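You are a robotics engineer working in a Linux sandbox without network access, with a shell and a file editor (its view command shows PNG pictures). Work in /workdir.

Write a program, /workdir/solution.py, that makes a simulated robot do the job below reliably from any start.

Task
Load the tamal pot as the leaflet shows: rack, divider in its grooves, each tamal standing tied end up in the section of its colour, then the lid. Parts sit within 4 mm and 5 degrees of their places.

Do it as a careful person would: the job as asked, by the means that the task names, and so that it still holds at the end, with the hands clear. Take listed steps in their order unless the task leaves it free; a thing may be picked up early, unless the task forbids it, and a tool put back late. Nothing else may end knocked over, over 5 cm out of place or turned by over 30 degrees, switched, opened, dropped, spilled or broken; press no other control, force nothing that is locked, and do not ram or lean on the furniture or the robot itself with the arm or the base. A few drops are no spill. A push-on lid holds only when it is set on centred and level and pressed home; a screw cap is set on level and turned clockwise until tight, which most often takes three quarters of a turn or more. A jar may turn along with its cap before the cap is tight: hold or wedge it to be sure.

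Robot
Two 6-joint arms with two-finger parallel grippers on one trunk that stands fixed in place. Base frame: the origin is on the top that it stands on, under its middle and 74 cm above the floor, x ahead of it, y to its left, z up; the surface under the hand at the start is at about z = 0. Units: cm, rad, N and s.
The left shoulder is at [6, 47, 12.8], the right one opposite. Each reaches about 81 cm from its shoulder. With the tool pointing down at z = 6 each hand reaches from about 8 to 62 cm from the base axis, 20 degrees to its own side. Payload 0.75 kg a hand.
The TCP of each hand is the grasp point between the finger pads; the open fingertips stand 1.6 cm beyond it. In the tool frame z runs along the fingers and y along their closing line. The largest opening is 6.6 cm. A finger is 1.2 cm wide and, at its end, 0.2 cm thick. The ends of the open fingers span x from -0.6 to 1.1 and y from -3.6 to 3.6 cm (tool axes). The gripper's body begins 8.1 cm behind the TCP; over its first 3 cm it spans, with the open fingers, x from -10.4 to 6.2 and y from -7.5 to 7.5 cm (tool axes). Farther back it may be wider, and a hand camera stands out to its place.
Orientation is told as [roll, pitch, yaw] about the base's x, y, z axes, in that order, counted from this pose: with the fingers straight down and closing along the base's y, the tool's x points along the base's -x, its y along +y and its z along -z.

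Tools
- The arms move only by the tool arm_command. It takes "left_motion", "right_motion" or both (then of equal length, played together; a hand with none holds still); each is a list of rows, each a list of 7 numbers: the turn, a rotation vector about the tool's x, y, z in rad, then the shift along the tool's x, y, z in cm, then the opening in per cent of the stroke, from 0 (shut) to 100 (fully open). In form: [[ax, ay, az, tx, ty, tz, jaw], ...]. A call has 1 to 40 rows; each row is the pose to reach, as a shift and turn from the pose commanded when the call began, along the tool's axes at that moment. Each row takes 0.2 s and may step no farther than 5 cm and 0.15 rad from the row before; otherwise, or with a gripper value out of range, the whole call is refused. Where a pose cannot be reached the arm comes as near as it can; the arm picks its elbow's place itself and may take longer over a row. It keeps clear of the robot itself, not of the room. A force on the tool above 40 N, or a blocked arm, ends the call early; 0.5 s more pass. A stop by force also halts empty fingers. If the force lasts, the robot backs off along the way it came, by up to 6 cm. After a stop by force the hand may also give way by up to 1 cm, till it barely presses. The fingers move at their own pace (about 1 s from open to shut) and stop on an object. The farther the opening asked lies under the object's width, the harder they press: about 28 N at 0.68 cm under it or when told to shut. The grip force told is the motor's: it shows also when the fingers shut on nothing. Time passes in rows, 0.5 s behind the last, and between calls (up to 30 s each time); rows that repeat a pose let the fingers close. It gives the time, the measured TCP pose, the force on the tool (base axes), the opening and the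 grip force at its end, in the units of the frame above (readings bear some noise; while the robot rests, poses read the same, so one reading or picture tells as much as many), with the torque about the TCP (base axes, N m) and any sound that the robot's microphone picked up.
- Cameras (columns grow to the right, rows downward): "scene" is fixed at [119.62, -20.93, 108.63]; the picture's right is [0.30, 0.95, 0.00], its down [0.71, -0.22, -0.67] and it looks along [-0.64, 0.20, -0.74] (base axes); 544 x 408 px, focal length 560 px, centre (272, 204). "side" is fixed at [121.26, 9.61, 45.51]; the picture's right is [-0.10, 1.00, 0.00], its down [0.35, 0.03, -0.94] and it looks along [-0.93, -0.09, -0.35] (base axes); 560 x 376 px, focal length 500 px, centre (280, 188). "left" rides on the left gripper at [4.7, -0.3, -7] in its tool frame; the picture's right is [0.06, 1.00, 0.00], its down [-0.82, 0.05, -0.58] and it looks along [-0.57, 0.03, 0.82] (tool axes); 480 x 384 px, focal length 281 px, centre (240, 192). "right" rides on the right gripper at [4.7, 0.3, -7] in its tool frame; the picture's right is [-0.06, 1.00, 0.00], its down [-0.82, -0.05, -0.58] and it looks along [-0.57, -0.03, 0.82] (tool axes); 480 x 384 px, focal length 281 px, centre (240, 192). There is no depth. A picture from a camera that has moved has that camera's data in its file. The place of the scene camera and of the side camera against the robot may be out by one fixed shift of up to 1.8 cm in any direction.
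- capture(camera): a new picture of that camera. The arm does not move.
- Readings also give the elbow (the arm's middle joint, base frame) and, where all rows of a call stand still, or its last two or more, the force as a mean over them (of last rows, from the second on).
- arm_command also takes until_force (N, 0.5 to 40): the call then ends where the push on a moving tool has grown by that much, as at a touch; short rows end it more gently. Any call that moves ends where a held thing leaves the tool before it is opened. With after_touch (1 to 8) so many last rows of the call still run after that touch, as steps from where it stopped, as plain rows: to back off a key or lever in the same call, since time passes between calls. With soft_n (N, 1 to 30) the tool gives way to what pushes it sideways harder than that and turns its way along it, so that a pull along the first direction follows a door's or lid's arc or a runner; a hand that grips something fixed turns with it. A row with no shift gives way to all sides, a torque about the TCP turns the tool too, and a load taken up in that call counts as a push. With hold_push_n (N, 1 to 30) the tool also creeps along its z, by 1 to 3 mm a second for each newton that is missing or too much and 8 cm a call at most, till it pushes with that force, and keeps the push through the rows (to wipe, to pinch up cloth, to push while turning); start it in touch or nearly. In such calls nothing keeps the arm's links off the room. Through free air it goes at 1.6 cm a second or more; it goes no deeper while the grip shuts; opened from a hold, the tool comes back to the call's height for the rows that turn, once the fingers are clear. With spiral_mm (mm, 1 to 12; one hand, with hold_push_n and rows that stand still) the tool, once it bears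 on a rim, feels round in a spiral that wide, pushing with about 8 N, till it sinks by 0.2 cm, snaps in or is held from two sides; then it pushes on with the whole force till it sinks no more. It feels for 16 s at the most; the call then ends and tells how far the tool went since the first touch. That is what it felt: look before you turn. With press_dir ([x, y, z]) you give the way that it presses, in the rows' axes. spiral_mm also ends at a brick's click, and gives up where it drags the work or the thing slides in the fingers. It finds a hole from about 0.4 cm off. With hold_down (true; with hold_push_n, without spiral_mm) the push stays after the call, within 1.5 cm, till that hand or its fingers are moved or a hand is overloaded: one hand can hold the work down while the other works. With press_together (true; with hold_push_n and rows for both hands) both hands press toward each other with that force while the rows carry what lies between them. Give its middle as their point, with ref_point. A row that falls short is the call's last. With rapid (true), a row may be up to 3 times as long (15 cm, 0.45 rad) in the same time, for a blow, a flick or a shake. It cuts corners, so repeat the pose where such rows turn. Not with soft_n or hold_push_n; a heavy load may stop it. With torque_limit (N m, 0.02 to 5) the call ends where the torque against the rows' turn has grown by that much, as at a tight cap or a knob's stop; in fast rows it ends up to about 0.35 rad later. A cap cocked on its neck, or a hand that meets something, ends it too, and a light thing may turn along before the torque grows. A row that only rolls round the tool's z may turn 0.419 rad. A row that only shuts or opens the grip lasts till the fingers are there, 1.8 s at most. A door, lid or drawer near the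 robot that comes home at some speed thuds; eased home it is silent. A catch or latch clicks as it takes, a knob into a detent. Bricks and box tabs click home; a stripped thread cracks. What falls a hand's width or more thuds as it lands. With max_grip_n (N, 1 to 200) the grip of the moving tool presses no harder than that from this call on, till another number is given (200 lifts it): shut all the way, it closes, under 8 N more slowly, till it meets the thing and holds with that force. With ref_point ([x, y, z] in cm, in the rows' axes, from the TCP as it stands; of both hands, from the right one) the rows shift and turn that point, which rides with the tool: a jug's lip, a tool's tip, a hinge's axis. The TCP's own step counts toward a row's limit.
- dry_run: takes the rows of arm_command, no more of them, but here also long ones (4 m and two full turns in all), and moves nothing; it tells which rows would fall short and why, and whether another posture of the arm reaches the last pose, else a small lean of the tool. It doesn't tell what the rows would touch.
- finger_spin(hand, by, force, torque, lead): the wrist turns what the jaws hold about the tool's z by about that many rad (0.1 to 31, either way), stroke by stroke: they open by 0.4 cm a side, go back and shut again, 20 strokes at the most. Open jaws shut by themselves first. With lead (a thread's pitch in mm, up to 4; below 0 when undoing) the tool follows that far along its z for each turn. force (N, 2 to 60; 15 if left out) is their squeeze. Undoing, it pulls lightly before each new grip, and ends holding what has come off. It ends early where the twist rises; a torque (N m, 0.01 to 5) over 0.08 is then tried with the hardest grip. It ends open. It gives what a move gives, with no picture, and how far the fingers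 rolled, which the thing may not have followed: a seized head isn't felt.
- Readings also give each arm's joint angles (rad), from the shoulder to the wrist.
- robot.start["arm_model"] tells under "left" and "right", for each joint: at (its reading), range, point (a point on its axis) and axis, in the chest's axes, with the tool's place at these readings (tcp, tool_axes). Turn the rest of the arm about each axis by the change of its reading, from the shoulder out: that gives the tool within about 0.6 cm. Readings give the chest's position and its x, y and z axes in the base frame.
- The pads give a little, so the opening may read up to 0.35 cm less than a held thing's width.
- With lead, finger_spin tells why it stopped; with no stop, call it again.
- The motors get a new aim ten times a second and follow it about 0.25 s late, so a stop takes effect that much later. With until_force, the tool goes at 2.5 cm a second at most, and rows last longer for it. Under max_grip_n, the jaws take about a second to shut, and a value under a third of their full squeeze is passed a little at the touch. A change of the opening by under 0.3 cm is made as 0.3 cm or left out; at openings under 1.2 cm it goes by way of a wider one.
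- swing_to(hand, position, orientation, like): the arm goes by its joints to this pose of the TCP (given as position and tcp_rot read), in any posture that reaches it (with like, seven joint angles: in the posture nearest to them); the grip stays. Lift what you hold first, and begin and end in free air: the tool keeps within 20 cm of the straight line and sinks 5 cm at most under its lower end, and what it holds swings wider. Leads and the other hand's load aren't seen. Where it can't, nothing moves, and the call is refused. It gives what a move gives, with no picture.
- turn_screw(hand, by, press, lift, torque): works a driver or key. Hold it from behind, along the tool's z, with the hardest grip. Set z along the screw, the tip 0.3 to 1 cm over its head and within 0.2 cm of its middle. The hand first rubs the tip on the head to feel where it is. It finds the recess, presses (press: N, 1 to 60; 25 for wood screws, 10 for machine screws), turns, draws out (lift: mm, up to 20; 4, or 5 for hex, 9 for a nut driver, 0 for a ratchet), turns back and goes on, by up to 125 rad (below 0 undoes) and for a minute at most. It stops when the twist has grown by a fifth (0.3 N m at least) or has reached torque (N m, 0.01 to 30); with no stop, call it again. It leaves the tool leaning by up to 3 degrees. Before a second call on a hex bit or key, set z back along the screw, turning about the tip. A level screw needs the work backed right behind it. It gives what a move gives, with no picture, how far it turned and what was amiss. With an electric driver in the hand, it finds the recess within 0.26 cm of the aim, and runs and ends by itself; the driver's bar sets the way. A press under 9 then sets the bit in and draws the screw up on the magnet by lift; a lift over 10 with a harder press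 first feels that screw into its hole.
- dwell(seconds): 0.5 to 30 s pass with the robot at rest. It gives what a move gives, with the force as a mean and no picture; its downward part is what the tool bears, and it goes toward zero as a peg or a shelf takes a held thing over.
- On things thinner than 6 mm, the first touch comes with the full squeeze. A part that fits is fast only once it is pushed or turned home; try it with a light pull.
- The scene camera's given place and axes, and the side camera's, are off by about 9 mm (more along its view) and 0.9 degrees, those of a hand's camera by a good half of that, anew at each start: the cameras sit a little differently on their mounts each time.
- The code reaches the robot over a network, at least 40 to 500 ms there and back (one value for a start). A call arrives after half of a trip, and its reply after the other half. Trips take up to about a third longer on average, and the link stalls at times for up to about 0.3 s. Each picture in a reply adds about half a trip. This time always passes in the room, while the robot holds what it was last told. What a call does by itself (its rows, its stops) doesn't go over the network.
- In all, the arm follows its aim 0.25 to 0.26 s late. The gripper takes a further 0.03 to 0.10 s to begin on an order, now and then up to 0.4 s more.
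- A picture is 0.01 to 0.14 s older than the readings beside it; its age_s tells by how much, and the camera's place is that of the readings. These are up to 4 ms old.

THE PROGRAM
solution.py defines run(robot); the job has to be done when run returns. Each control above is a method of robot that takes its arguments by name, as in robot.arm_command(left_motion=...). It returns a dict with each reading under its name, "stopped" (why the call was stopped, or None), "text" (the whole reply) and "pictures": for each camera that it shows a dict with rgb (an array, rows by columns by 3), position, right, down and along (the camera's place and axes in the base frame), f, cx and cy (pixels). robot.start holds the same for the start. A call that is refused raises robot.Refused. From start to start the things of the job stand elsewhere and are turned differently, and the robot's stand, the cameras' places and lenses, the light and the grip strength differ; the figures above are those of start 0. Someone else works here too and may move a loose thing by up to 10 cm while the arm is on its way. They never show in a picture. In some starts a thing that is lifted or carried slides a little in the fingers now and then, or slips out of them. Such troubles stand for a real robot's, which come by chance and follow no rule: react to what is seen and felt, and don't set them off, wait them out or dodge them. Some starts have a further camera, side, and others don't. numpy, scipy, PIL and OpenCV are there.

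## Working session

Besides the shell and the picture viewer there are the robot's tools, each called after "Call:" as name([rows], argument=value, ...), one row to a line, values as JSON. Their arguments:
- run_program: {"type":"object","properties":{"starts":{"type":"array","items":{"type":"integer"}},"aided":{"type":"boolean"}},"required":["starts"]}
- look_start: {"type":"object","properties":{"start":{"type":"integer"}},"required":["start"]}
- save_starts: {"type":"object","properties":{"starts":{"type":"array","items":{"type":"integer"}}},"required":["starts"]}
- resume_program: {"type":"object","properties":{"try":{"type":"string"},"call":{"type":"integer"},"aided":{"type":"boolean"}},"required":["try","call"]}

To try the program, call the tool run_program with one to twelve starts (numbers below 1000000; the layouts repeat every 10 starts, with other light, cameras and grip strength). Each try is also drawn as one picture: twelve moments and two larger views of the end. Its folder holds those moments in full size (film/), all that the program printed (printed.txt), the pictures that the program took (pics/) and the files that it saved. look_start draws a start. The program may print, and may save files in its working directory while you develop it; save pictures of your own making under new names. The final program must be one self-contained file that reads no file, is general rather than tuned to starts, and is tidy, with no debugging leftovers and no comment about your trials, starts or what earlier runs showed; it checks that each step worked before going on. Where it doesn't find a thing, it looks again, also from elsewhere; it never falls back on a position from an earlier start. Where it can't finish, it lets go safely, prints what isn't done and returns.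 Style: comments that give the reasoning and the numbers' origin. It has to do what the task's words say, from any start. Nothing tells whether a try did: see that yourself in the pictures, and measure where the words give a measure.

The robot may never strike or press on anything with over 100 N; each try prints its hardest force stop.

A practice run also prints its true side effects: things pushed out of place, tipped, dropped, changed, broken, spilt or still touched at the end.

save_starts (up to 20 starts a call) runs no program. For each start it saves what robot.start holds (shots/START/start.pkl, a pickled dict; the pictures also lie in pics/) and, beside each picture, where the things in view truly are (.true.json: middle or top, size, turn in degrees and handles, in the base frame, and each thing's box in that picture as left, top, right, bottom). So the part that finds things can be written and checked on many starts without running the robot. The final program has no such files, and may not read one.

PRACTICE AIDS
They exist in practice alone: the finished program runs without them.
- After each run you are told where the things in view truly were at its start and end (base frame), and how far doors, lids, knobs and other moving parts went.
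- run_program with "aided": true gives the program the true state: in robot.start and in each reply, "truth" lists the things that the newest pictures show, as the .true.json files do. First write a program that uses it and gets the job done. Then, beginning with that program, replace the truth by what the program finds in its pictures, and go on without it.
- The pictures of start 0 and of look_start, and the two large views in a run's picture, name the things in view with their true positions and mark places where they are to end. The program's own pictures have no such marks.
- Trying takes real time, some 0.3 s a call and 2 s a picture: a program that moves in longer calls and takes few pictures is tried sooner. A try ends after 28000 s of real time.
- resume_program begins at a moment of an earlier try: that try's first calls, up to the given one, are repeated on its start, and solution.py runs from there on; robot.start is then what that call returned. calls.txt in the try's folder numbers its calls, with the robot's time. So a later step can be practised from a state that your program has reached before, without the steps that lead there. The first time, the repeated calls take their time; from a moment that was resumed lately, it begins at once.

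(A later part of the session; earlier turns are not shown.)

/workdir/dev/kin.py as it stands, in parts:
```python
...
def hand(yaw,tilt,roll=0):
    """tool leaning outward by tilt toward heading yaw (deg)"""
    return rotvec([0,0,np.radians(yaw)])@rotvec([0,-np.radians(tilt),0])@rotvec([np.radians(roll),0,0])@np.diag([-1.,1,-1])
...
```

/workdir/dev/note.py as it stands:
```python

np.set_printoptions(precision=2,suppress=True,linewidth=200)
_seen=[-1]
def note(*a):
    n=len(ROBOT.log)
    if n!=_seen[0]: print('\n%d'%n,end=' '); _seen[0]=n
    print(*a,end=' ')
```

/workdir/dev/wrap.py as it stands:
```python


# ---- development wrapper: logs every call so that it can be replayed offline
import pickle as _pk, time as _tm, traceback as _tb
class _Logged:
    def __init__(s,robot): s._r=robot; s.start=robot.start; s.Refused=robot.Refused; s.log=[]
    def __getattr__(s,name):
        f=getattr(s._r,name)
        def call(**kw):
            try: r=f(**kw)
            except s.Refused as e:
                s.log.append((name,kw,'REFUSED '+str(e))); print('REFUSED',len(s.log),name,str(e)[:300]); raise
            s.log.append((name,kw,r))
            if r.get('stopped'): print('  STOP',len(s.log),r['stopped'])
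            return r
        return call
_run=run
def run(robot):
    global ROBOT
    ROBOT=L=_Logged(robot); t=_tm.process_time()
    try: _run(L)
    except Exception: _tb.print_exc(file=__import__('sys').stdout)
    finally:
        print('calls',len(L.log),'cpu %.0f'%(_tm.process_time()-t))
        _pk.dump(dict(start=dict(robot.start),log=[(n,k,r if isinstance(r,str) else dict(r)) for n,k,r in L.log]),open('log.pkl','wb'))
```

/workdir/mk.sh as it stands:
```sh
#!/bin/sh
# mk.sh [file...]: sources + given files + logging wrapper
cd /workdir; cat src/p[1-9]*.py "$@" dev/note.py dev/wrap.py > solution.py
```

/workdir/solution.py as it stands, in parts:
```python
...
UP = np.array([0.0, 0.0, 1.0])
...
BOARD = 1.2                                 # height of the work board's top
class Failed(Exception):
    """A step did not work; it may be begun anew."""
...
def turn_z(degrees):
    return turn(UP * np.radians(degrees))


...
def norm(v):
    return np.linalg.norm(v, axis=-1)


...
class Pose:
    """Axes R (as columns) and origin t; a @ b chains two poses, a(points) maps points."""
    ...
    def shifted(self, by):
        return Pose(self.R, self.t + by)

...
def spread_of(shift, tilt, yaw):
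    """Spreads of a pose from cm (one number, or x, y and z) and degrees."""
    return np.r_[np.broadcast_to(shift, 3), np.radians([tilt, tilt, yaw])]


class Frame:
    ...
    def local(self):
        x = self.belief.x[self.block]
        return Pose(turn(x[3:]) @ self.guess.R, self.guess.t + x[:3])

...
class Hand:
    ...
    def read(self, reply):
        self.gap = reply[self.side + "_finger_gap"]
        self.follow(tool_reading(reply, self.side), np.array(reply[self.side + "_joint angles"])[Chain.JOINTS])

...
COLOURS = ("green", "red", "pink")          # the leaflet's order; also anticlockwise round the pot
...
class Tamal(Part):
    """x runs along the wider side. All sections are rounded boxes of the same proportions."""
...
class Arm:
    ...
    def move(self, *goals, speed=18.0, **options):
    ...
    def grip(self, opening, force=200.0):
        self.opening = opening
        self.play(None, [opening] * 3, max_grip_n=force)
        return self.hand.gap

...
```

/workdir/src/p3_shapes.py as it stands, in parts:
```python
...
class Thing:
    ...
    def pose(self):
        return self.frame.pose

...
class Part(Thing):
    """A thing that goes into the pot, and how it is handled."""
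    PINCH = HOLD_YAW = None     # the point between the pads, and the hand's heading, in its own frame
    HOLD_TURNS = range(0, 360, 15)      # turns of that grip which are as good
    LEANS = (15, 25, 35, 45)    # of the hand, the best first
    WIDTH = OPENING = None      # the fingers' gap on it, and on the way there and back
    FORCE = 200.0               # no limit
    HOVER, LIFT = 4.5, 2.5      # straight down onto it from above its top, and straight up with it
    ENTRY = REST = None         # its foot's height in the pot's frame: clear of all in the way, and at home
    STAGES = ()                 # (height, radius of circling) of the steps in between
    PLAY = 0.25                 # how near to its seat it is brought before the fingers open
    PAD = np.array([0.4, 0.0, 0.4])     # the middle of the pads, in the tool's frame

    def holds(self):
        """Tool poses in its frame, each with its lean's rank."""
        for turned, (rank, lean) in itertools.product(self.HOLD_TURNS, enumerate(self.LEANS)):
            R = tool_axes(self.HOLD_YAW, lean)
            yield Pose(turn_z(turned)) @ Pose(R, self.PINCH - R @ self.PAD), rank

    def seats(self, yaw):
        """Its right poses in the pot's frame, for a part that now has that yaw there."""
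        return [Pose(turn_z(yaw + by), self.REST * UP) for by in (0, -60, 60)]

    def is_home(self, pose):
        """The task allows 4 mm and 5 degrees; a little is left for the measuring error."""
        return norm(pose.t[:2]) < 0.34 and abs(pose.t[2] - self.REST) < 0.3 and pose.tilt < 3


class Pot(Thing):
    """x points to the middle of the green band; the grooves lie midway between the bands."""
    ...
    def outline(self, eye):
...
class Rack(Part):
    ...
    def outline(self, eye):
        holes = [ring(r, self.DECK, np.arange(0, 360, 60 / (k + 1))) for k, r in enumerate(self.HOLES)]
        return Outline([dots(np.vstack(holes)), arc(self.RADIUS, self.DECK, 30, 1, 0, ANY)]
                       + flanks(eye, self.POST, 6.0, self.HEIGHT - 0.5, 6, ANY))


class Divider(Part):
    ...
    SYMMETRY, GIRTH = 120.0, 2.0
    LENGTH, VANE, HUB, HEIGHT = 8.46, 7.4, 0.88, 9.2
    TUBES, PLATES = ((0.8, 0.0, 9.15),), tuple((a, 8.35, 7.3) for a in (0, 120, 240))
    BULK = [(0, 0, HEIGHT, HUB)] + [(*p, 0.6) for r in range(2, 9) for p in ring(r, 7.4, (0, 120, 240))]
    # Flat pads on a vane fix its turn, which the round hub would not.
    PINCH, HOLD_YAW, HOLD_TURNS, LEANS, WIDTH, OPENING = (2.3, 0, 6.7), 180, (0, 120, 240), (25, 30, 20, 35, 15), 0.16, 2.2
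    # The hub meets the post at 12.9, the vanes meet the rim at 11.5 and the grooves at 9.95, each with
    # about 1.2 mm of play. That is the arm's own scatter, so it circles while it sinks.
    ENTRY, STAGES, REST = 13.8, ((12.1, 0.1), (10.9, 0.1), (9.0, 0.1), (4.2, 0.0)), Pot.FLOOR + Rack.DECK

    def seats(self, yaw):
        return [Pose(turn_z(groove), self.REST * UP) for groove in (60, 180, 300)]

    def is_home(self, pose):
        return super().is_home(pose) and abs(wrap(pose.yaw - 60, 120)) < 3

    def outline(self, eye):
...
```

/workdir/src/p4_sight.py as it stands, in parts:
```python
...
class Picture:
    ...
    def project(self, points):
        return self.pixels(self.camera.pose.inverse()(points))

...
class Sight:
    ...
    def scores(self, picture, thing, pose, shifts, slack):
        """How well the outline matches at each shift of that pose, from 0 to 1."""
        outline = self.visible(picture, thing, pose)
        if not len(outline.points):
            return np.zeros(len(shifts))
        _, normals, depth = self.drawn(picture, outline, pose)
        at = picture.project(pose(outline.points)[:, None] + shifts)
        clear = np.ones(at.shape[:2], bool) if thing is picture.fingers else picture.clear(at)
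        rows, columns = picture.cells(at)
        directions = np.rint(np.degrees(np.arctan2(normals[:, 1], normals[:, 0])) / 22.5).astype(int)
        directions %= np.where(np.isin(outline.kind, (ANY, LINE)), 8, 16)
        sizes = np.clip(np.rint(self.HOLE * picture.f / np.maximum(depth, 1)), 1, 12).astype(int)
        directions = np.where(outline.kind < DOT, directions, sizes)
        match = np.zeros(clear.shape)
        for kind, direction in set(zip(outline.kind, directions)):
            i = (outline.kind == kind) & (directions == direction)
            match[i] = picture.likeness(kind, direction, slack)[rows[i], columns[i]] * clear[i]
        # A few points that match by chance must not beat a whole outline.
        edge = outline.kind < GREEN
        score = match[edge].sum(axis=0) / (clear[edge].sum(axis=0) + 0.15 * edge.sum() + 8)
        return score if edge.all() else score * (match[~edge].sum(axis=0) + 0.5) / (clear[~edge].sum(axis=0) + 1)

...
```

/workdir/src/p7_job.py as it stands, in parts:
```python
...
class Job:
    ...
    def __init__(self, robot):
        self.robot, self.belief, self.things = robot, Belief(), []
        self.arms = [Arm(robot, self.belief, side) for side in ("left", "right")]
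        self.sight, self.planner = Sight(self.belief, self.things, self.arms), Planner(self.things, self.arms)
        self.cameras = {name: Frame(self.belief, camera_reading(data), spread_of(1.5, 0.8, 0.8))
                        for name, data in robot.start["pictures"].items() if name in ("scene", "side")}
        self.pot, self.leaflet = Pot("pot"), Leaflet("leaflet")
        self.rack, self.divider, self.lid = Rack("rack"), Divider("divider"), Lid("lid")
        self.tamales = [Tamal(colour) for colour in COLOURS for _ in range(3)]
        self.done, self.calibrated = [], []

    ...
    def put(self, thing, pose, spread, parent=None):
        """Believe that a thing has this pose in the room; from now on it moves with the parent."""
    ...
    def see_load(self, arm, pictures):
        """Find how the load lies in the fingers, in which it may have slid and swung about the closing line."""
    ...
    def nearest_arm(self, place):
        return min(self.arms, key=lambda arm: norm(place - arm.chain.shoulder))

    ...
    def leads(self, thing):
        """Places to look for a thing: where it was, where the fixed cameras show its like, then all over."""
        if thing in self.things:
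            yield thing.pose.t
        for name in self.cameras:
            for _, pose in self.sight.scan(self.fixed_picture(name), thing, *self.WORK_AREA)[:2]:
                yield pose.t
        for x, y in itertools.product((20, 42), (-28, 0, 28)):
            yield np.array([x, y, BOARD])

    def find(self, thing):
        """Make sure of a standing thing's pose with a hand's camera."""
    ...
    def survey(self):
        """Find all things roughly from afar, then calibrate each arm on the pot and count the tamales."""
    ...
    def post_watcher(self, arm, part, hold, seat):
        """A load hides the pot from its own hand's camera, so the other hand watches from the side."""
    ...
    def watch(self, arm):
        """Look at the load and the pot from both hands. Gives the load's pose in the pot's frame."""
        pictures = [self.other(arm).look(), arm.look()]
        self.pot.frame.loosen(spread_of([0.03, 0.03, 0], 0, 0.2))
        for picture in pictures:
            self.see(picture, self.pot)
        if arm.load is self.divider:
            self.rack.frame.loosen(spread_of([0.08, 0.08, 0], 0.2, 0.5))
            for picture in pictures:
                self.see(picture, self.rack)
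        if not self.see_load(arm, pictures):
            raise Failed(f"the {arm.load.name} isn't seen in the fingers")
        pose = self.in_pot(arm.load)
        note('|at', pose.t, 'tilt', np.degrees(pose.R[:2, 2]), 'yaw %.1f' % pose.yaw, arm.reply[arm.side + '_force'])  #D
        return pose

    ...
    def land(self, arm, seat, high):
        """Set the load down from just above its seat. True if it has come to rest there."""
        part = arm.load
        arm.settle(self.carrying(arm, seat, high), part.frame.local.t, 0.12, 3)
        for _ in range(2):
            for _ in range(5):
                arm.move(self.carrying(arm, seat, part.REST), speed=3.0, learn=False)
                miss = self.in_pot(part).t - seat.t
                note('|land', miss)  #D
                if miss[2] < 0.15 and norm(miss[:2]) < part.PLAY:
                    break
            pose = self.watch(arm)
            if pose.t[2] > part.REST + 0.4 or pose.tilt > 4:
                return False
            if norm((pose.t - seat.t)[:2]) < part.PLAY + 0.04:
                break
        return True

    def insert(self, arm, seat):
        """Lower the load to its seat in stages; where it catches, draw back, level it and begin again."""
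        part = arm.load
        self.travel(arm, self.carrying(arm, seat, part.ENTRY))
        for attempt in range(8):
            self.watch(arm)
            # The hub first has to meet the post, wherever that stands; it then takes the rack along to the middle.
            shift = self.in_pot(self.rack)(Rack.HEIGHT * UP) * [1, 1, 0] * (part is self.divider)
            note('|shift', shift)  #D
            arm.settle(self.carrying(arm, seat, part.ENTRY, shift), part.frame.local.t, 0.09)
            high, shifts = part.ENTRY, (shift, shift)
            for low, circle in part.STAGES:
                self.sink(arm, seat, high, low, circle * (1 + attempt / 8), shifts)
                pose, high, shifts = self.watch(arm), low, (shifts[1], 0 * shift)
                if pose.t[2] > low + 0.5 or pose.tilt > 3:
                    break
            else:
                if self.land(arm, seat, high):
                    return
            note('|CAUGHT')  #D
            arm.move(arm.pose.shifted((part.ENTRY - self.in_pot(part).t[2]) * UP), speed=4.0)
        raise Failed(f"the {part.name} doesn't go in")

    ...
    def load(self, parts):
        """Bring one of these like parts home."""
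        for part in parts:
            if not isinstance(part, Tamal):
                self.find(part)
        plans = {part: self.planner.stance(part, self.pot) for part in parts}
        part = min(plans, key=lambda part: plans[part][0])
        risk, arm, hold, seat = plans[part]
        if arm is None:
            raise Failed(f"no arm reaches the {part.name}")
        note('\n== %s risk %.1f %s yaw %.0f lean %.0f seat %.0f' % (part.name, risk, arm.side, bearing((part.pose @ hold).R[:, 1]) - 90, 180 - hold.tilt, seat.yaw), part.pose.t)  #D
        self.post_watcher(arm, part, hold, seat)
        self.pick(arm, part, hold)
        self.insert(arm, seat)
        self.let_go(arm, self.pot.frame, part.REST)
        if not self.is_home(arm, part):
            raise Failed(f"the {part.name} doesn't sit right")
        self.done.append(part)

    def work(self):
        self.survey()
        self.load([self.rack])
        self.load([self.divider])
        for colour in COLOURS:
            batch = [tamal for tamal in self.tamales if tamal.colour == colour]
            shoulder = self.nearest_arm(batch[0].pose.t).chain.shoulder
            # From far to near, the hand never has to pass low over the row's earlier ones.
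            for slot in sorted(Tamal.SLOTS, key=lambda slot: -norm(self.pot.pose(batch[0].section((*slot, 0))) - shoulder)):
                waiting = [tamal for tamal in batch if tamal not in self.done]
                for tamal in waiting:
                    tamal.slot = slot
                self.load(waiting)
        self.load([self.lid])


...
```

Call:
run_program(starts=[5], aided=true)

```text
start 5: the program ran to its end; ended at 287 s after 131 calls; force stops 0; side effects: ts green1 is still touched; picture: runs/015_start5/film.png
truly, at the start (base frame, cm): steaming rack middle [42.8, -18.0, 7.5], turned 135.0 degrees; pot divider middle [50.2, 3.2, 5.8], turned -165.0 degrees; green tamal middle [13.4, 19.1, 6.4], turned 135.0 degrees; green tamal middle [22.6, 19.8, 6.4], turned 135.0 degrees; green tamal middle [4.2, 18.4, 6.4], turned 135.0 degrees; red tamal middle [14.1, 28.3, 6.4], turned 135.0 degrees; red tamal middle [12.7, 9.9, 6.4], turned 135.0 degrees; red tamal middle [17.7, 14.8, 6.4], turned 135.0 degrees; pink tamal middle [18.4, 24.0, 6.4], turned 135.0 degrees; pink tamal middle [9.2, 23.3, 6.4], turned 135.0 degrees; pink tamal middle [8.5, 14.1, 6.4], turned 135.0 degrees; domed lid middle [62.8, -16.8, 5.0], turned 135.0 degrees; tamal pot middle [27.9, -1.1, 7.0], turned 135.0 degrees; tamal work board middle [36.4, -0.4, 1.5], turned 135.0 degrees; leaflet middle [21.4, -27.7, 13.3], turned 140.0 degrees
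truly, at the end (base frame, cm): steaming rack middle [27.9, -1.2, 7.9], turned 134.0 degrees; pot divider middle [29.4, 0.3, 8.8], turned 135.0 degrees; green tamal middle [13.4, 19.1, 6.4], turned 135.0 degrees; green tamal middle [27.0, -6.8, 10.9], turned -137.0 degrees; green tamal middle [4.2, 18.4, 6.4], turned 135.0 degrees; red tamal middle [14.1, 28.3, 6.4], turned 135.0 degrees; red tamal middle [12.7, 9.9, 6.4], turned 135.0 degrees; red tamal middle [17.7, 14.8, 6.4], turned 135.0 degrees; pink tamal middle [18.4, 24.0, 6.4], turned 135.0 degrees; pink tamal middle [9.2, 23.3, 6.4], turned 135.0 degrees; pink tamal middle [8.5, 14.1, 6.4], turned 135.0 degrees; domed lid middle [62.8, -16.8, 5.0], turned 135.0 degrees; tamal pot middle [27.9, -1.2, 7.0], turned 135.0 degrees; tamal work board middle [36.4, -0.4, 1.5], turned 135.0 degrees; leaflet middle [21.4, -27.7, 13.3], turned 140.0 degrees
0.86 su1.6  |see d0.03 sc0.63 rack sh0.79 su1.1  |load sc0.55 ang0 [0. 0. 0.] divider sh0.77 su1.0  divider sh0.82 su1.2  |at [ 0.01  0.08 10.56] tilt [0.23 0.35] yaw 60.0 [2.0, -2.1, -1.9] 
96 |see d0.04 sc0.68 pot sh0.81 su0.6  |see d0.09 sc0.67 pot sh0.90 su0.9  |see d0.09 sc0.66 rack sh0.92 su0.7  |see d0.03 sc0.64 rack sh0.88 su1.6  |load sc0.55 ang0 [0. 0. 0.] divider sh0.86 su1.3  divider sh0.74 su1.5  |at [-0.05  0.11  8.79] tilt [0.29 0.1 ] yaw 60.2 [0.3, -0.8, -0.5] 
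99 |see d0.04 sc0.73 pot sh0.90 su0.5  |see d0.11 sc0.26 |see d0.09 sc0.43 rack sh0.64 su0.3  |see d0.11 sc0.68 rack sh0.86 su1.3  |load sc0.58 ang0 [-0.1  0.  -0. ] divider sh0.85 su0.6  divider sh0.77 su1.5  |at [0.03 0.09 4.19] tilt [ 0.12 -0.02] yaw 59.8 [0.4, 0.6, -0.7] 
100 |land [-0.05 -0.13 -0.15] 
102 |see d0.04 sc0.73 pot sh0.92 su0.5  |see d0.06 sc0.22 |see d0.09 sc0.54 rack sh0.82 su0.5  |see d0.06 sc0.68 rack sh0.72 su1.2  |load sc0.55 ang0 [0. 0. 0.] divider sh0.85 su1.3  divider sh0.74 su2.1  |at [-0.06  0.03  2.9 ] tilt [ 0.1  -0.05] yaw 60.0 [-1.1, 1.7, -1.1] 
106 |see d0.23 sc0.68 divider sh0.85 su0.7  |see d0.15 sc0.61 divider sh0.87 su2.1  |home [-0.03  0.    2.9 ] tilt [-0.15  0.3 ] yaw 59.9 
== green tamal risk 3.6 left yaw -135 lean 30 seat 180 [23.67 19.52  1.2 ] 
108 |see d0.21 sc0.74 pot sh0.86 su0.6  
111 |see d0.23 sc0.31 green tamal sh0.64 su2.3  
114 |see d0.10 sc0.36 green tamal sh0.66 su0.8  
116 |gap 2.62 
120 |see d0.07 sc0.74 pot sh0.88 su0.6  |see d0.34 sc0.48 pot sh0.83 su0.5  |load sc0.25 ang2 [0.  0.  0.1] green tamal sh0.68 su1.1  green tamal sh0.56 su2.7  |at [ 4.64  3.14 14.77] tilt [-0.28  1.56] yaw -179.3 [-0.9, 4.6, -2.6] |shift [-0.  0.  0.] 
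131 |see d0.06 sc0.62 pot sh0.77 su0.5  |see d0.19 sc0.46 pot sh0.79 su1.1  |load sc0.16 ang-1 [0.  0.  0.1] Traceback (most recent call last):
  File "solution.py", line 1560, in run
    try: _run(L)
         ~~~~^^^
  File "solution.py", line 1532, in run
    job.work()
    ~~~~~~~~^^
  File "solution.py", line 1526, in work
    self.load(waiting)
    ~~~~~~~~~^^^^^^^^^
  File "solution.py", line 1508, in load
    self.insert(arm, seat)
    ~~~~~~~~~~~^^^^^^^^^^^
  File "solution.py", line 1470, in insert
    pose, high, shifts = self.watch(arm), low, (shifts[1], 0 * shift)
                         ~~~~~~~~~~^^^^^
  File "solution.py", line 1413, in watch
    raise Failed(f"the {arm.load.name} isn't seen in the fingers")
<run_path>.Failed: the green tamal isn't seen in the fingers
calls 131 cpu 64
```

```bash
cd /workdir && sed -n '18,60p' runs/015_start5/printed.txt | cut -c1-420 | sed 's/|see d[0-9.]* sc[0-9.]* pot sh[0-9.]* su[0-9.]*//g'; SC=1.6 COLS=2 python dev/replay.py 015 119 120 130 131 > /dev/null
```

```text
34   
36 |see d0.21 sc0.63 rack sh0.92 su1.0  
39 |see d0.11 sc0.65 rack sh0.91 su1.2  
43 |gap 0.7 
47   |see d0.28 sc0.00 |load sc0.59 ang0 [ 0. -0.  0.] rack sh0.82 su1.2  rack sh0.85 su1.6  |at [-0.04  0.09 12.43] tilt [-0.17 -0.28] yaw 150.1 [0.6, 1.8, -0.5] |shift [-0.  0.  0.] 
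52     |load sc0.65 ang0 [ 0. -0.  0.] rack sh0.80 su1.4  rack sh0.87 su1.9  |at [-0.15 -0.17  6.84] tilt [0.34 0.32] yaw 150.1 [0.7, 1.4, -1.1] 
55   |see d0.11 sc0.24 |load sc0.64 ang0 [ 0. -0.  0.] rack sh0.93 su0.4  rack sh0.79 su0.6  |at [-0.27 -0.08  1.66] tilt [0.16 0.07] yaw 149.9 [0.8, 0.5, -0.9] 
57 |land [-0.09 -0.07  0.21] 
58 |land [-0.1  -0.17  0.21] 
59 |land [ 0.08 -0.    0.  ] 
61   |see d0.10 sc0.19 |load sc0.63 ang-1 [ 0.1 -0.   0.1] rack sh0.88 su0.5  rack sh0.79 su0.8  |at [ 0.07 -0.12  0.44] tilt [0.04 0.1 ] yaw 149.7 [0.3, 0.0, -1.9] 
65 |see d0.23 sc0.69 rack sh0.85 su0.8  |see d0.16 sc0.66 rack sh0.86 su1.3  |home [ 0.03 -0.12  0.34] tilt [0.22 0.05] yaw 149.7 
67 |see d0.34 sc0.76 divider sh0.93 su1.4  
== divider risk 1.9 left yaw -75 lean 25 seat 60 [51.38  1.56  1.2 ] 
69   
71 |see d0.23 sc0.69 divider sh0.91 su1.8  
75 |see d0.12 sc0.61 divider sh0.83 su1.5  
78 |gap 0.13 
82     |see d0.11 sc0.74 rack sh0.93 su1.0  |see d0.05 sc0.59 rack sh0.83 su1.7  |load sc0.54 ang0 [0. 0. 0.] divider sh0.86 su0.8  divider sh0.85 su1.8  |at [ 0.05 -0.01 13.95] tilt [-0.35 -0.46] yaw 59.7 [-1.9, 2.0, -2.6] |shift [ 0.04 -0.08  0.  ] 
89     |see d0.09 sc0.72 rack sh0.87 su0.9  |see d0.04 sc0.61 rack sh0.88 su1.4  |load sc0.57 ang0 [0. 0. 0.] divider sh0.87 su1.4  divider sh0.85 su1.9  |at [ 0.1  -0.19 11.77] tilt [0.5  0.56] yaw 59.6 [-2.3, 2.1, -2.7] 
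92     |see d0.09 sc0.71 rack sh0.86 su1.6  |see d0.03 sc0.63 rack sh0.79 su1.1  |load sc0.55 ang0 [0. 0. 0.] divider sh0.77 su1.0  divider sh0.82 su1.2  |at [ 0.01  0.08 10.56] tilt [0.23 0.35] yaw 60.0 [2.0, -2.1, -1.9] 
96     |see d0.09 sc0.66 rack sh0.92 su0.7  |see d0.03 sc0.64 rack sh0.88 su1.6  |load sc0.55 ang0 [0. 0. 0.] divider sh0.86 su1.3  divider sh0.74 su1.5  |at [-0.05  0.11  8.79] tilt [0.29 0.1 ] yaw 60.2 [0.3, -0.8, -0.5] 
99   |see d0.11 sc0.26 |see d0.09 sc0.43 rack sh0.64 su0.3  |see d0.11 sc0.68 rack sh0.86 su1.3  |load sc0.58 ang0 [-0.1  0.  -0. ] divider sh0.85 su0.6  divider sh0.77 su1.5  |at [0.03 0.09 4.19] tilt [ 0.12 -0.02] yaw 59.8 [0.4, 0.6, -0.7] 
100 |land [-0.05 -0.13 -0.15] 
102   |see d0.06 sc0.22 |see d0.09 sc0.54 rack sh0.82 su0.5  |see d0.06 sc0.68 rack sh0.72 su1.2  |load sc0.55 ang0 [0. 0. 0.] divider sh0.85 su1.3  divider sh0.74 su2.1  |at [-0.06  0.03  2.9 ] tilt [ 0.1  -0.05] yaw 60.0 [-1.1, 1.7, -1.1] 
106 |see d0.23 sc0.68 divider sh0.85 su0.7  |see d0.15 sc0.61 divider sh0.87 su2.1  |home [-0.03  0.    2.9 ] tilt [-0.15  0.3 ] yaw 59.9 
== green tamal risk 3.6 left yaw -135 lean 30 seat 180 [23.67 19.52  1.2 ] 
108   
111 |see d0.23 sc0.31 green tamal sh0.64 su2.3  
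114 |see d0.10 sc0.36 green tamal sh0.66 su0.8  
116 |gap 2.62 
120     |load sc0.25 ang2 [0.  0.  0.1] green tamal sh0.68 su1.1  green tamal sh0.56 su2.7  |at [ 4.64  3.14 14.77] tilt [-0.28  1.56] yaw -179.3 [-0.9, 4.6, -2.6] |shift [-0.  0.  0.] 
131     |load sc0.16 ang-1 [0.  0.  0.1] Traceback (most recent call last):
  File "solution.py", line 1560, in run
    try: _run(L)
         ~~~~^^^
  File "solution.py", line 1532, in run
    job.work()
    ~~~~~~~~^^
  File "solution.py", line 1526, in work
    self.load(waiting)
    ~~~~~~~~~^^^^^^^^^
  File "solution.py", line 1508, in loadTraceback (most recent call last):
  File "/workdir/dev/replay.py", line 50, in <module>
    try: G['run'](M)
         ~~~~~~~~^^^
  File "/workdir/runs/015_start5/solution.py", line 1532, in run
    job.work()
    ~~~~~~~~^^
  File "/workdir/runs/015_start5/solution.py", line 1526, in work
    self.load(waiting)
    ~~~~~~~~~^^^^^^^^^
  File "/workdir/runs/015_start5/solution.py", line 1508, in load
    self.insert(arm, seat)
    ~~~~~~~~~~~^^^^^^^^^^^
  File "/workdir/runs/015_start5/solution.py", line 1470, in insert
    pose, high, shifts = self.watch(arm), low, (shifts[1], 0 * shift)
                         ~~~~~~~~~~^^^^^
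  File "/workdir/runs/015_start5/solution.py", line 1413, in watch
    raise Failed(f"the {arm.load.name} isn't seen in the fingers")
Failed: the green tamal isn't seen in the fingers
```

View /workdir/tmp/m.png

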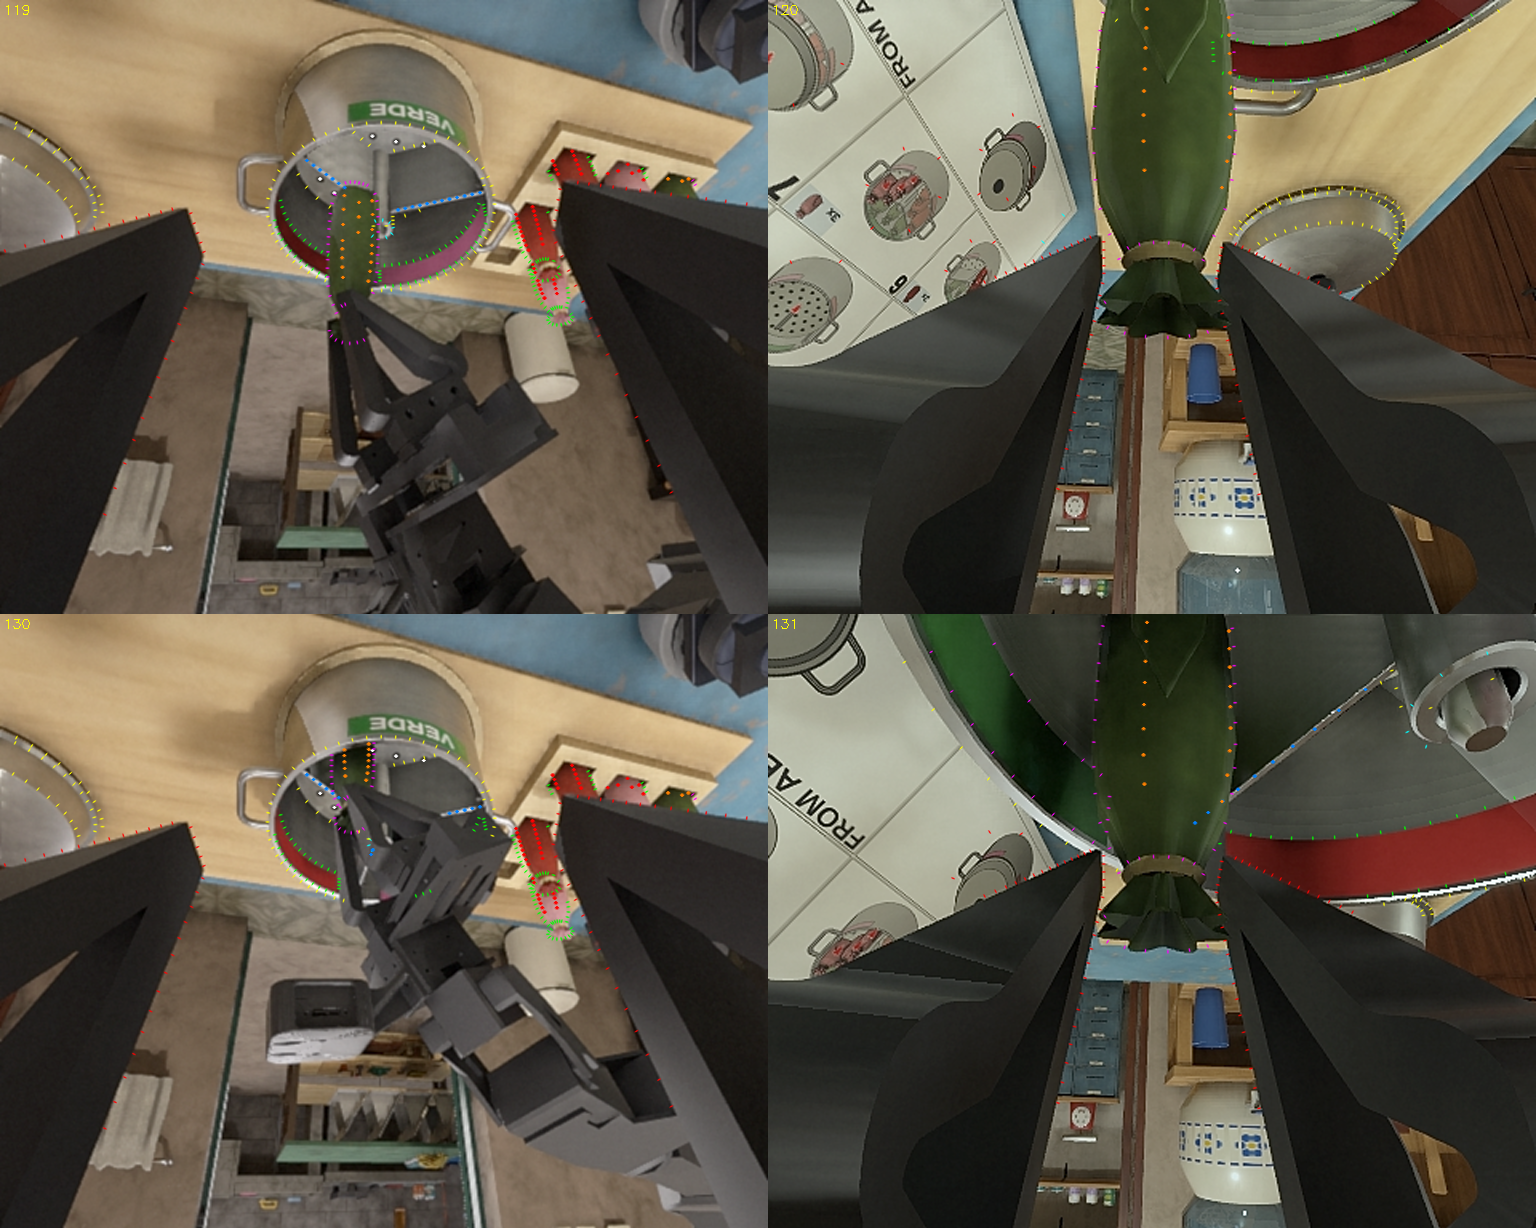

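```bash
cd /workdir && python - <<'EOF'
p='src/p4_sight.py'; s=open(p).read()
s=s.replace('''        at = picture.project(pose(outline.points)[:, None] + shifts)
''','''        slack = max(slack, min(3, int(thing.ROUGH * picture.f / max(np.median(depth), 1))))
        at = picture.project(pose(outline.points)[:, None] + shifts)
''')
open(p,'w').write(s)
p='src/p7_job.py'; s=open(p).read()
s=s.replace('''        if not self.see_load(arm, pictures):
            raise''','''        if not self.see_load(arm, pictures) and abs(arm.hand.gap - arm.load.WIDTH) > 0.4:
            raise''')
s=s.replace("part.frame.local.t, 0.09)","part.frame.local.t, part.AIM)").replace("part.frame.local.t, 0.12, 3)","part.frame.local.t, part.PLAY, 3)")
open(p,'w').write(s)
p='src/p3_shapes.py'; s=open(p).read()
s=s.replace("    PLAY = 0.25                 # how near to its seat it is brought before the fingers open","    AIM, PLAY = 0.18, 0.22      # how near to its line it is brought before it sinks, and before the fingers open")
s=s.replace("ENTRY, STAGES, REST = 13.8, ((12.1, 0.1), (10.9, 0.1), (9.0, 0.1), (4.2, 0.0)), Pot.FLOOR + Rack.DECK","ENTRY, STAGES, REST, AIM = 13.8, ((12.1, 0.1), (10.9, 0.1), (9.0, 0.1), (4.2, 0.0)), Pot.FLOOR + Rack.DECK, 0.09")
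open(p,'w').write(s)
EOF
./mk.sh && python -c "import ast;ast.parse(open('solution.py').read())"
```

```text
(no output)
```

Call:
run_program(starts=[5], aided=true)

```text
start 5: the program ran to its end; ended at 308 s after 139 calls; force stops 0; side effects: none; picture: runs/016_start5/film.png
truly, at the start (base frame, cm): steaming rack middle [42.8, -18.0, 7.5], turned 135.0 degrees; pot divider middle [50.2, 3.2, 5.8], turned -165.0 degrees; green tamal middle [13.4, 19.1, 6.4], turned 135.0 degrees; green tamal middle [22.6, 19.8, 6.4], turned 135.0 degrees; green tamal middle [4.2, 18.4, 6.4], turned 135.0 degrees; red tamal middle [14.1, 28.3, 6.4], turned 135.0 degrees; red tamal middle [12.7, 9.9, 6.4], turned 135.0 degrees; red tamal middle [17.7, 14.8, 6.4], turned 135.0 degrees; pink tamal middle [18.4, 24.0, 6.4], turned 135.0 degrees; pink tamal middle [9.2, 23.3, 6.4], turned 135.0 degrees; pink tamal middle [8.5, 14.1, 6.4], turned 135.0 degrees; domed lid middle [62.8, -16.8, 5.0], turned 135.0 degrees; tamal pot middle [27.9, -1.1, 7.0], turned 135.0 degrees; tamal work board middle [36.4, -0.4, 1.5], turned 135.0 degrees; leaflet middle [21.4, -27.7, 13.3], turned 140.0 degrees
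truly, at the end (base frame, cm): steaming rack middle [27.9, -1.2, 7.9], turned 133.0 degrees; pot divider middle [25.8, -0.6, 8.8], turned -105.0 degrees; green tamal middle [13.4, 19.1, 6.4], turned 135.0 degrees; green tamal middle [22.4, 19.7, 6.5], turned 135.0 degrees; green tamal middle [4.2, 18.4, 6.4], turned 135.0 degrees; red tamal middle [14.2, 28.3, 6.4], turned 135.0 degrees; red tamal middle [12.7, 9.9, 6.4], turned 135.0 degrees; red tamal middle [17.7, 14.8, 6.4], turned 135.0 degrees; pink tamal middle [18.4, 24.0, 6.4], turned 135.0 degrees; pink tamal middle [9.2, 23.3, 6.4], turned 135.0 degrees; pink tamal middle [8.5, 14.1, 6.4], turned 135.0 degrees; domed lid middle [62.8, -16.8, 5.0], turned 135.0 degrees; leaflet middle [21.4, -27.7, 13.3], turned 140.0 degrees; tamal pot middle [27.9, -1.2, 7.0], turned 135.0 degrees; tamal work board middle [36.4, -0.4, 1.5], turned 135.0 degrees
7  divider sh0.81 su0.9  |at [-0.17 -0.11 10.8 ] tilt [0.11 0.38] yaw -179.9 [0.1, -1.4, -1.3] 
120 |see d0.03 sc0.70 pot sh0.95 su0.6  |see d0.08 sc0.69 pot sh0.93 su0.9  |see d0.09 sc0.64 rack sh0.85 su0.9  |see d0.03 sc0.66 rack sh0.90 su2.0  |load sc0.60 ang0 [0. 0. 0.] divider sh0.81 su0.8  divider sh0.81 su1.0  |at [ 0.03 -0.03  9.27] tilt [ 0.01 -0.11] yaw -179.9 [0.7, -1.6, -0.4] 
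123 |see d0.03 sc0.68 pot sh0.86 su0.6  |see d0.11 sc0.27 |see d0.09 sc0.60 rack sh0.77 su0.4  |see d0.11 sc0.68 rack sh0.82 su0.8  |load sc0.56 ang0 [0. 0. 0.] divider sh0.76 su1.2  divider sh0.81 su0.9  |at [-0.16 -0.03  4.22] tilt [0.34 0.33] yaw -179.9 [0.0, 0.2, -1.3] 
124 |land [-0.05 -0.02  0.06] 
126 |see d0.03 sc0.71 pot sh0.90 su0.3  |see d0.06 sc0.18 |see d0.09 sc0.60 rack sh0.77 su0.4  |see d0.06 sc0.68 rack sh0.83 su0.8  |load sc0.53 ang0 [0. 0. 0.] divider sh0.77 su0.7  divider sh0.76 su1.0  |at [-0.08 -0.04  3.15] tilt [ 0.44 -0.1 ] yaw -179.9 [0.6, 0.4, -0.9] 
130 |see d0.23 sc0.64 divider sh0.77 su1.1  |see d0.15 sc0.58 divider sh0.68 su2.8  |home [-0.02 -0.05  2.95] tilt [0.32 0.2 ] yaw 180.0 
== green tamal risk 3.6 left yaw -135 lean 30 seat 0 [23.46 19.8   1.2 ] 
132 |see d0.31 sc0.72 pot sh0.88 su0.8  
134 |see d0.28 sc0.35 green tamal sh0.67 su0.5  
136 |see d0.10 sc0.39 green tamal sh0.66 su0.8  
138 |gap 2.59   STOP 139 stopped in row 13 (left hand): the held thing left the tool; the commanded pose is now the measured one
Traceback (most recent call last):
  File "solution.py", line 1561, in run
    try: _run(L)
         ~~~~^^^
  File "solution.py", line 1533, in run
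    job.work()
    ~~~~~~~~^^
  File "solution.py", line 1527, in work
    self.load(waiting)
    ~~~~~~~~~^^^^^^^^^
  File "solution.py", line 1508, in load
    self.pick(arm, part, hold)
    ~~~~~~~~~^^^^^^^^^^^^^^^^^
  File "solution.py", line 1400, in pick
    arm.move(arm.pose.shifted(part.LIFT * UP), speed=7.0)
    ~~~~~~~~^^^^^^^^^^^^^^^^^^^^^^^^^^^^^^^^^^^^^^^^^^^^^
  File "solution.py", line 1024, in move
    self.drive(np.vstack(legs), **options)
    ~~~~~~~~~~^^^^^^^^^^^^^^^^^^^^^^^^^^^^
  File "solution.py", line 1011, in drive
    self.play(aims + [aims[-1]] * 2 + [rest], **options)
    ~~~~~~~~~^^^^^^^^^^^^^^^^^^^^^^^^^^^^^^^^^^^^^^^^^^^
  File "solution.py", line 972, in play
    raise Failed(f"the {self.side} arm was {self.reply['stopped'].split(';')[0]}")
<run_path>.Failed: the left arm was stopped in row 13 (left hand): the held thing left the tool
calls 139 cpu 69
```

```bash
cd /workdir && cat > dev/show.py <<'EOF'
import sys,pickle,glob,numpy as np
np.set_printoptions(precision=2,suppress=True,linewidth=200)
run=glob.glob(f'/workdir/runs/{sys.argv[1]}*')[0]
D=pickle.load(open(run+'/log.pkl','rb'))
a,b=int(sys.argv[2]),int(sys.argv[3])
for i in range(a,min(b,len(D['log']))+1):
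    n,k,r=D['log'][i-1]
    if isinstance(r,str): print(i,n,r); continue
    if n=='capture': print(i,n,k); continue
    s='left' if 'left_motion' in k or k.get('hand')=='left' else 'right'
    rows=np.array(k.get(s+'_motion',[[0]*7]))
    print(i,n,s,len(rows),rows[-1],{x:k[x] for x in k if 'motion' not in x and x not in('like','orientation')},'t',r['t'],'pos',r[s+'_position'],'F',r[s+'_force'],'gap',r[s+'_finger_gap'],'gf',r[s+'_gripper_force'],r['stopped'] or '', [ (x,r[x]) for x in r if 'sound' in x or 'hear' in x])
    if len(sys.argv)>4: print(r['text'])
EOF
python dev/show.py 016 133 139; python dev/show.py 016 139 139 1; python dev/show.py 015 111 119; grep -n "CAUGHT" runs/016_start5/printed.txt | cut -c1-10; SC=1.6 COLS=2 python dev/replay.py 016 134 136 > /dev/null 2>&1
```

```text
133 arm_command left 35 [ 0.92 -0.13  1.91  8.02 18.18 -1.48 57.58] {} t 297.7 pos [22.64, 19.77, 15.47] F [0.9, -0.4, 0.2] gap 3.84 gf 0.1  []
134 capture {'camera': 'left'}
135 arm_command left 8 [-0.01  0.   -0.    1.9   0.28  3.   57.58] {} t 300.3 pos [22.69, 19.48, 11.9] F [0.9, 0.1, -0.2] gap 3.84 gf 0.1  []
136 capture {'camera': 'left'}
137 arm_command left 4 [ 0.   -0.   -0.01  0.04  0.   -0.04 57.58] {} t 302.1 pos [22.67, 19.53, 11.93] F [-0.1, -0.5, -0.3] gap 3.84 gf 0.1  []
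138 arm_command left 3 [-0.  0. -0.  0.  0.  0.  0.] {'max_grip_n': 4.5} t 304.7 pos [22.72, 19.59, 11.92] F [-0.8, 0.7, 0.5] gap 2.59 gf 4.9  []
139 arm_command left 17 [ 0.01  0.01  0.01 -6.06 -0.41 -9.76  0.  ] {} t 308.0 pos [22.5, 19.9, 23.15] F [0.3, 0.1, -0.8] gap 1.53 gf 0.0 stopped in row 13 (left hand): the held thing left the tool; the commanded pose is now the measured one [('heard', 'thud')]
139 arm_command left 17 [ 0.01  0.01  0.01 -6.06 -0.41 -9.76  0.  ] {} t 308.0 pos [22.5, 19.9, 23.15] F [0.3, 0.1, -0.8] gap 1.53 gf 0.0 stopped in row 13 (left hand): the held thing left the tool; the commanded pose is now the measured one [('heard', 'thud')]
t: 308.0
left_position: [22.5, 19.9, 23.15]
left_tcp_rot: [-0.014, -0.551, -2.359]
left_force: [0.3, 0.1, -0.8]
left_ft_torque: [-0.03, -0.01, -0.03]
left_finger_gap: 1.53
left_gripper_force: 0.0
left_joint angles: [0.691, -0.148, 0.0, 1.826, 0.546, 1.546, -1.712]
left_elbow: [7.1, 46.11, 43.41]
right_position: [18.9, -20.39, 34.3]
right_tcp_rot: [-0.024, -0.321, 1.107]
right_force: [0.7, -0.3, 0.2]
right_ft_torque: [-0.02, 0.0, -0.01]
right_finger_gap: 6.6
right_gripper_force: 0.0
right_joint angles: [1.143, -0.358, 0.0, 1.58, -0.037, 1.599, 0.033]
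right_elbow: [4.0, -51.52, 43.01]
left joints allow a turn about the tool's z of: [1.222, -4.712]
chest position: [-0.01, 0.0, 12.8]
chest axes: [[1.0, 0.0, 0.0], [0.0, 1.0, 0.0], [0.0, 0.0, 1.0]]
heard: thud
stopped in row 13 (left hand): the held thing left the tool; the commanded pose is now the measured one
111 capture {'camera': 'left'}
112 arm_command left 5 [ 0.02 -0.    0.   -0.09 -0.52  0.12 57.58] {} t 249.2 pos [22.63, 19.49, 15.47] F [0.2, 0.5, 0.6] gap 3.83 gf 0.0  []
113 arm_command left 8 [-0.   -0.   -0.01  1.96  0.11  2.96 57.58] {} t 251.5 pos [22.84, 19.48, 11.94] F [1.6, -1.7, -0.2] gap 3.83 gf 0.1  []
114 capture {'camera': 'left'}
115 arm_command left 4 [-0.    0.    0.    0.05 -0.04  0.02 57.58] {} t 253.3 pos [22.71, 19.65, 11.94] F [-0.9, 0.6, -1.1] gap 3.83 gf 0.1  []
116 arm_command left 3 [ 0. -0. -0.  0.  0.  0.  0.] {'max_grip_n': 4.5} t 255.4 pos [22.71, 19.68, 11.95] F [-1.0, 1.5, 0.2] gap 2.62 gf 4.7  []
117 arm_command left 17 [ 0.01  0.    0.01 -6.15 -0.46 -9.73  0.  ] {} t 259.6 pos [22.51, 19.96, 23.39] F [-0.8, 0.2, -0.8] gap 2.61 gf 4.5  []
118 arm_command left 36 [ -0.79   0.02  -1.37 -13.98  21.98   5.35   0.  ] {} t 267.6 pos [27.42, -6.22, 25.63] F [-0.9, 4.6, -2.6] gap 2.6 gf 4.7  []
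119 capture {'camera': 'right'}
24:53 |see
40:99 |see
```

View /workdir/tmp/m.png

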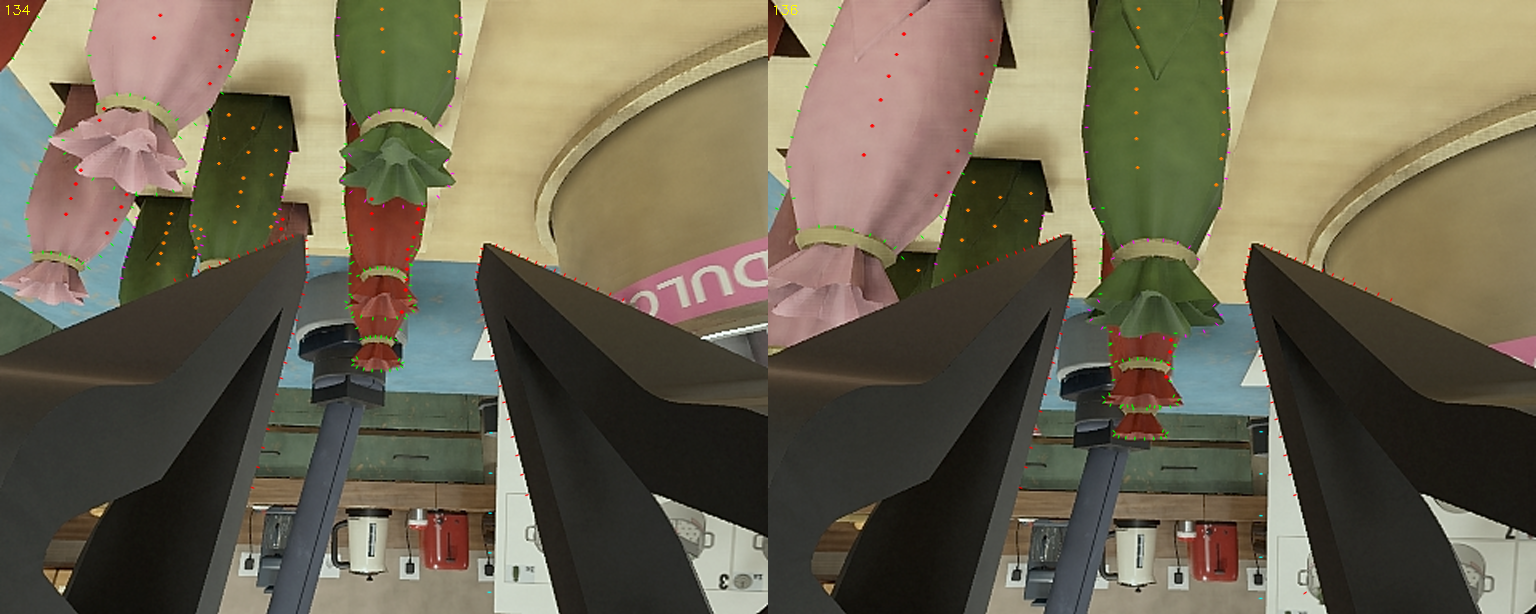

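```bash
cd /workdir && grep -l "left the tool" runs/*/printed.txt; grep -h -B3 "left the tool" runs/01[0-3]*/printed.txt runs/00*/printed.txt | cut -c1-260; cat runs/016_start5/calls.txt | tail -5; ls runs/016_start5/film
```

```text
runs/013_start5/printed.txt
runs/016_start5/printed.txt
49 see  l  | tamal d0.10 sc0.49 sh0.43 su1.8 REJ
gap 2.91 4.0 2.91 5.0
52 see  l  | tamal d0.26 sc0.45 sh0.44 su1.3 REJ
  STOP 53 stopped in row 6 (left hand): the held thing left the tool; the commanded pose is now the measured one
135 300.3 s arm_command
136 300.5 s capture
137 302.1 s arm_command
138 304.7 s arm_command
139 308.0 s arm_command
00_0s.png
01_31s.png
02_47s.png
03_68s.png
04_90s.png
05_106s.png
06_138s.png
07_159s.png
08_190s.png
09_235s.png
10_269s.png
11_308s.png
```

```bash
cd /workdir && python - <<'EOF'
p='src/p7_job.py'; s=open(p).read()
s=s.replace('''        if thing in self.things:
            yield thing.pose.t
''','''        if thing.frame:
            yield thing.pose.t * [1, 1, 0] + BOARD * UP
''')
s=s.replace('''            if not isinstance(part, Tamal):
                self.find(part)
''','''            if not isinstance(part, Tamal) or part not in self.things or part in self.unsure:
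                self.find(part)
        self.unsure = []
''')
s=s.replace('''        self.post_watcher(arm, part, hold, seat)
''','''        self.post_watcher(arm, part, hold, seat)
        self.unsure = [part]
''')
s=s.replace("self.done, self.calibrated = [], []","self.done, self.calibrated, self.unsure = [], [], []")
a=s.index('    def work(')
s=s[:a]+'''    def recover(self):
        for arm in self.arms:
            part = arm.load
            if part and arm.hand.gap > 0.7 * part.WIDTH:
                raise Failed("still holding")
            if part:
                arm.load = None
                self.put(part, Pose(turn_z(part.pose.yaw), part.pose.t), spread_of(5, 1, 10))
                self.things.remove(part)
                part.in_tray = isinstance(part, Tamal)
            if arm.opening < 2:
                arm.grip(4.0)
            if arm.pose.t[2] < 15:
                arm.move(arm.pose.shifted(5 * UP), speed=6.0)

    def bring(self, parts):
        for _ in range(3):
            try:
                return self.load(parts)
            except Failed as trouble:
                print('\\nTROUBLE', trouble)
                self.recover()
        raise Failed("gave up")

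    def work(self):
        self.survey()
        self.bring([self.rack])
        self.bring([self.divider])
        for colour in COLOURS:
            batch = [tamal for tamal in self.tamales if tamal.colour == colour]
            shoulder = self.nearest_arm(batch[0].pose.t).chain.shoulder
            # From far to near, the hand never has to pass low over the row's earlier ones.
            for slot in sorted(Tamal.SLOTS, key=lambda slot: -norm(self.pot.pose(batch[0].section((*slot, 0))) - shoulder)):
                waiting = [tamal for tamal in batch if tamal not in self.done]
                for tamal in waiting:
                    tamal.slot = slot
                self.bring(waiting)
        self.bring([self.lid])


def run(robot):
    job = Job(robot)
    job.work()
'''
open(p,'w').write(s)
EOF
./mk.sh && python -c "import ast;ast.parse(open('solution.py').read())"
```

```text
(no output)
```

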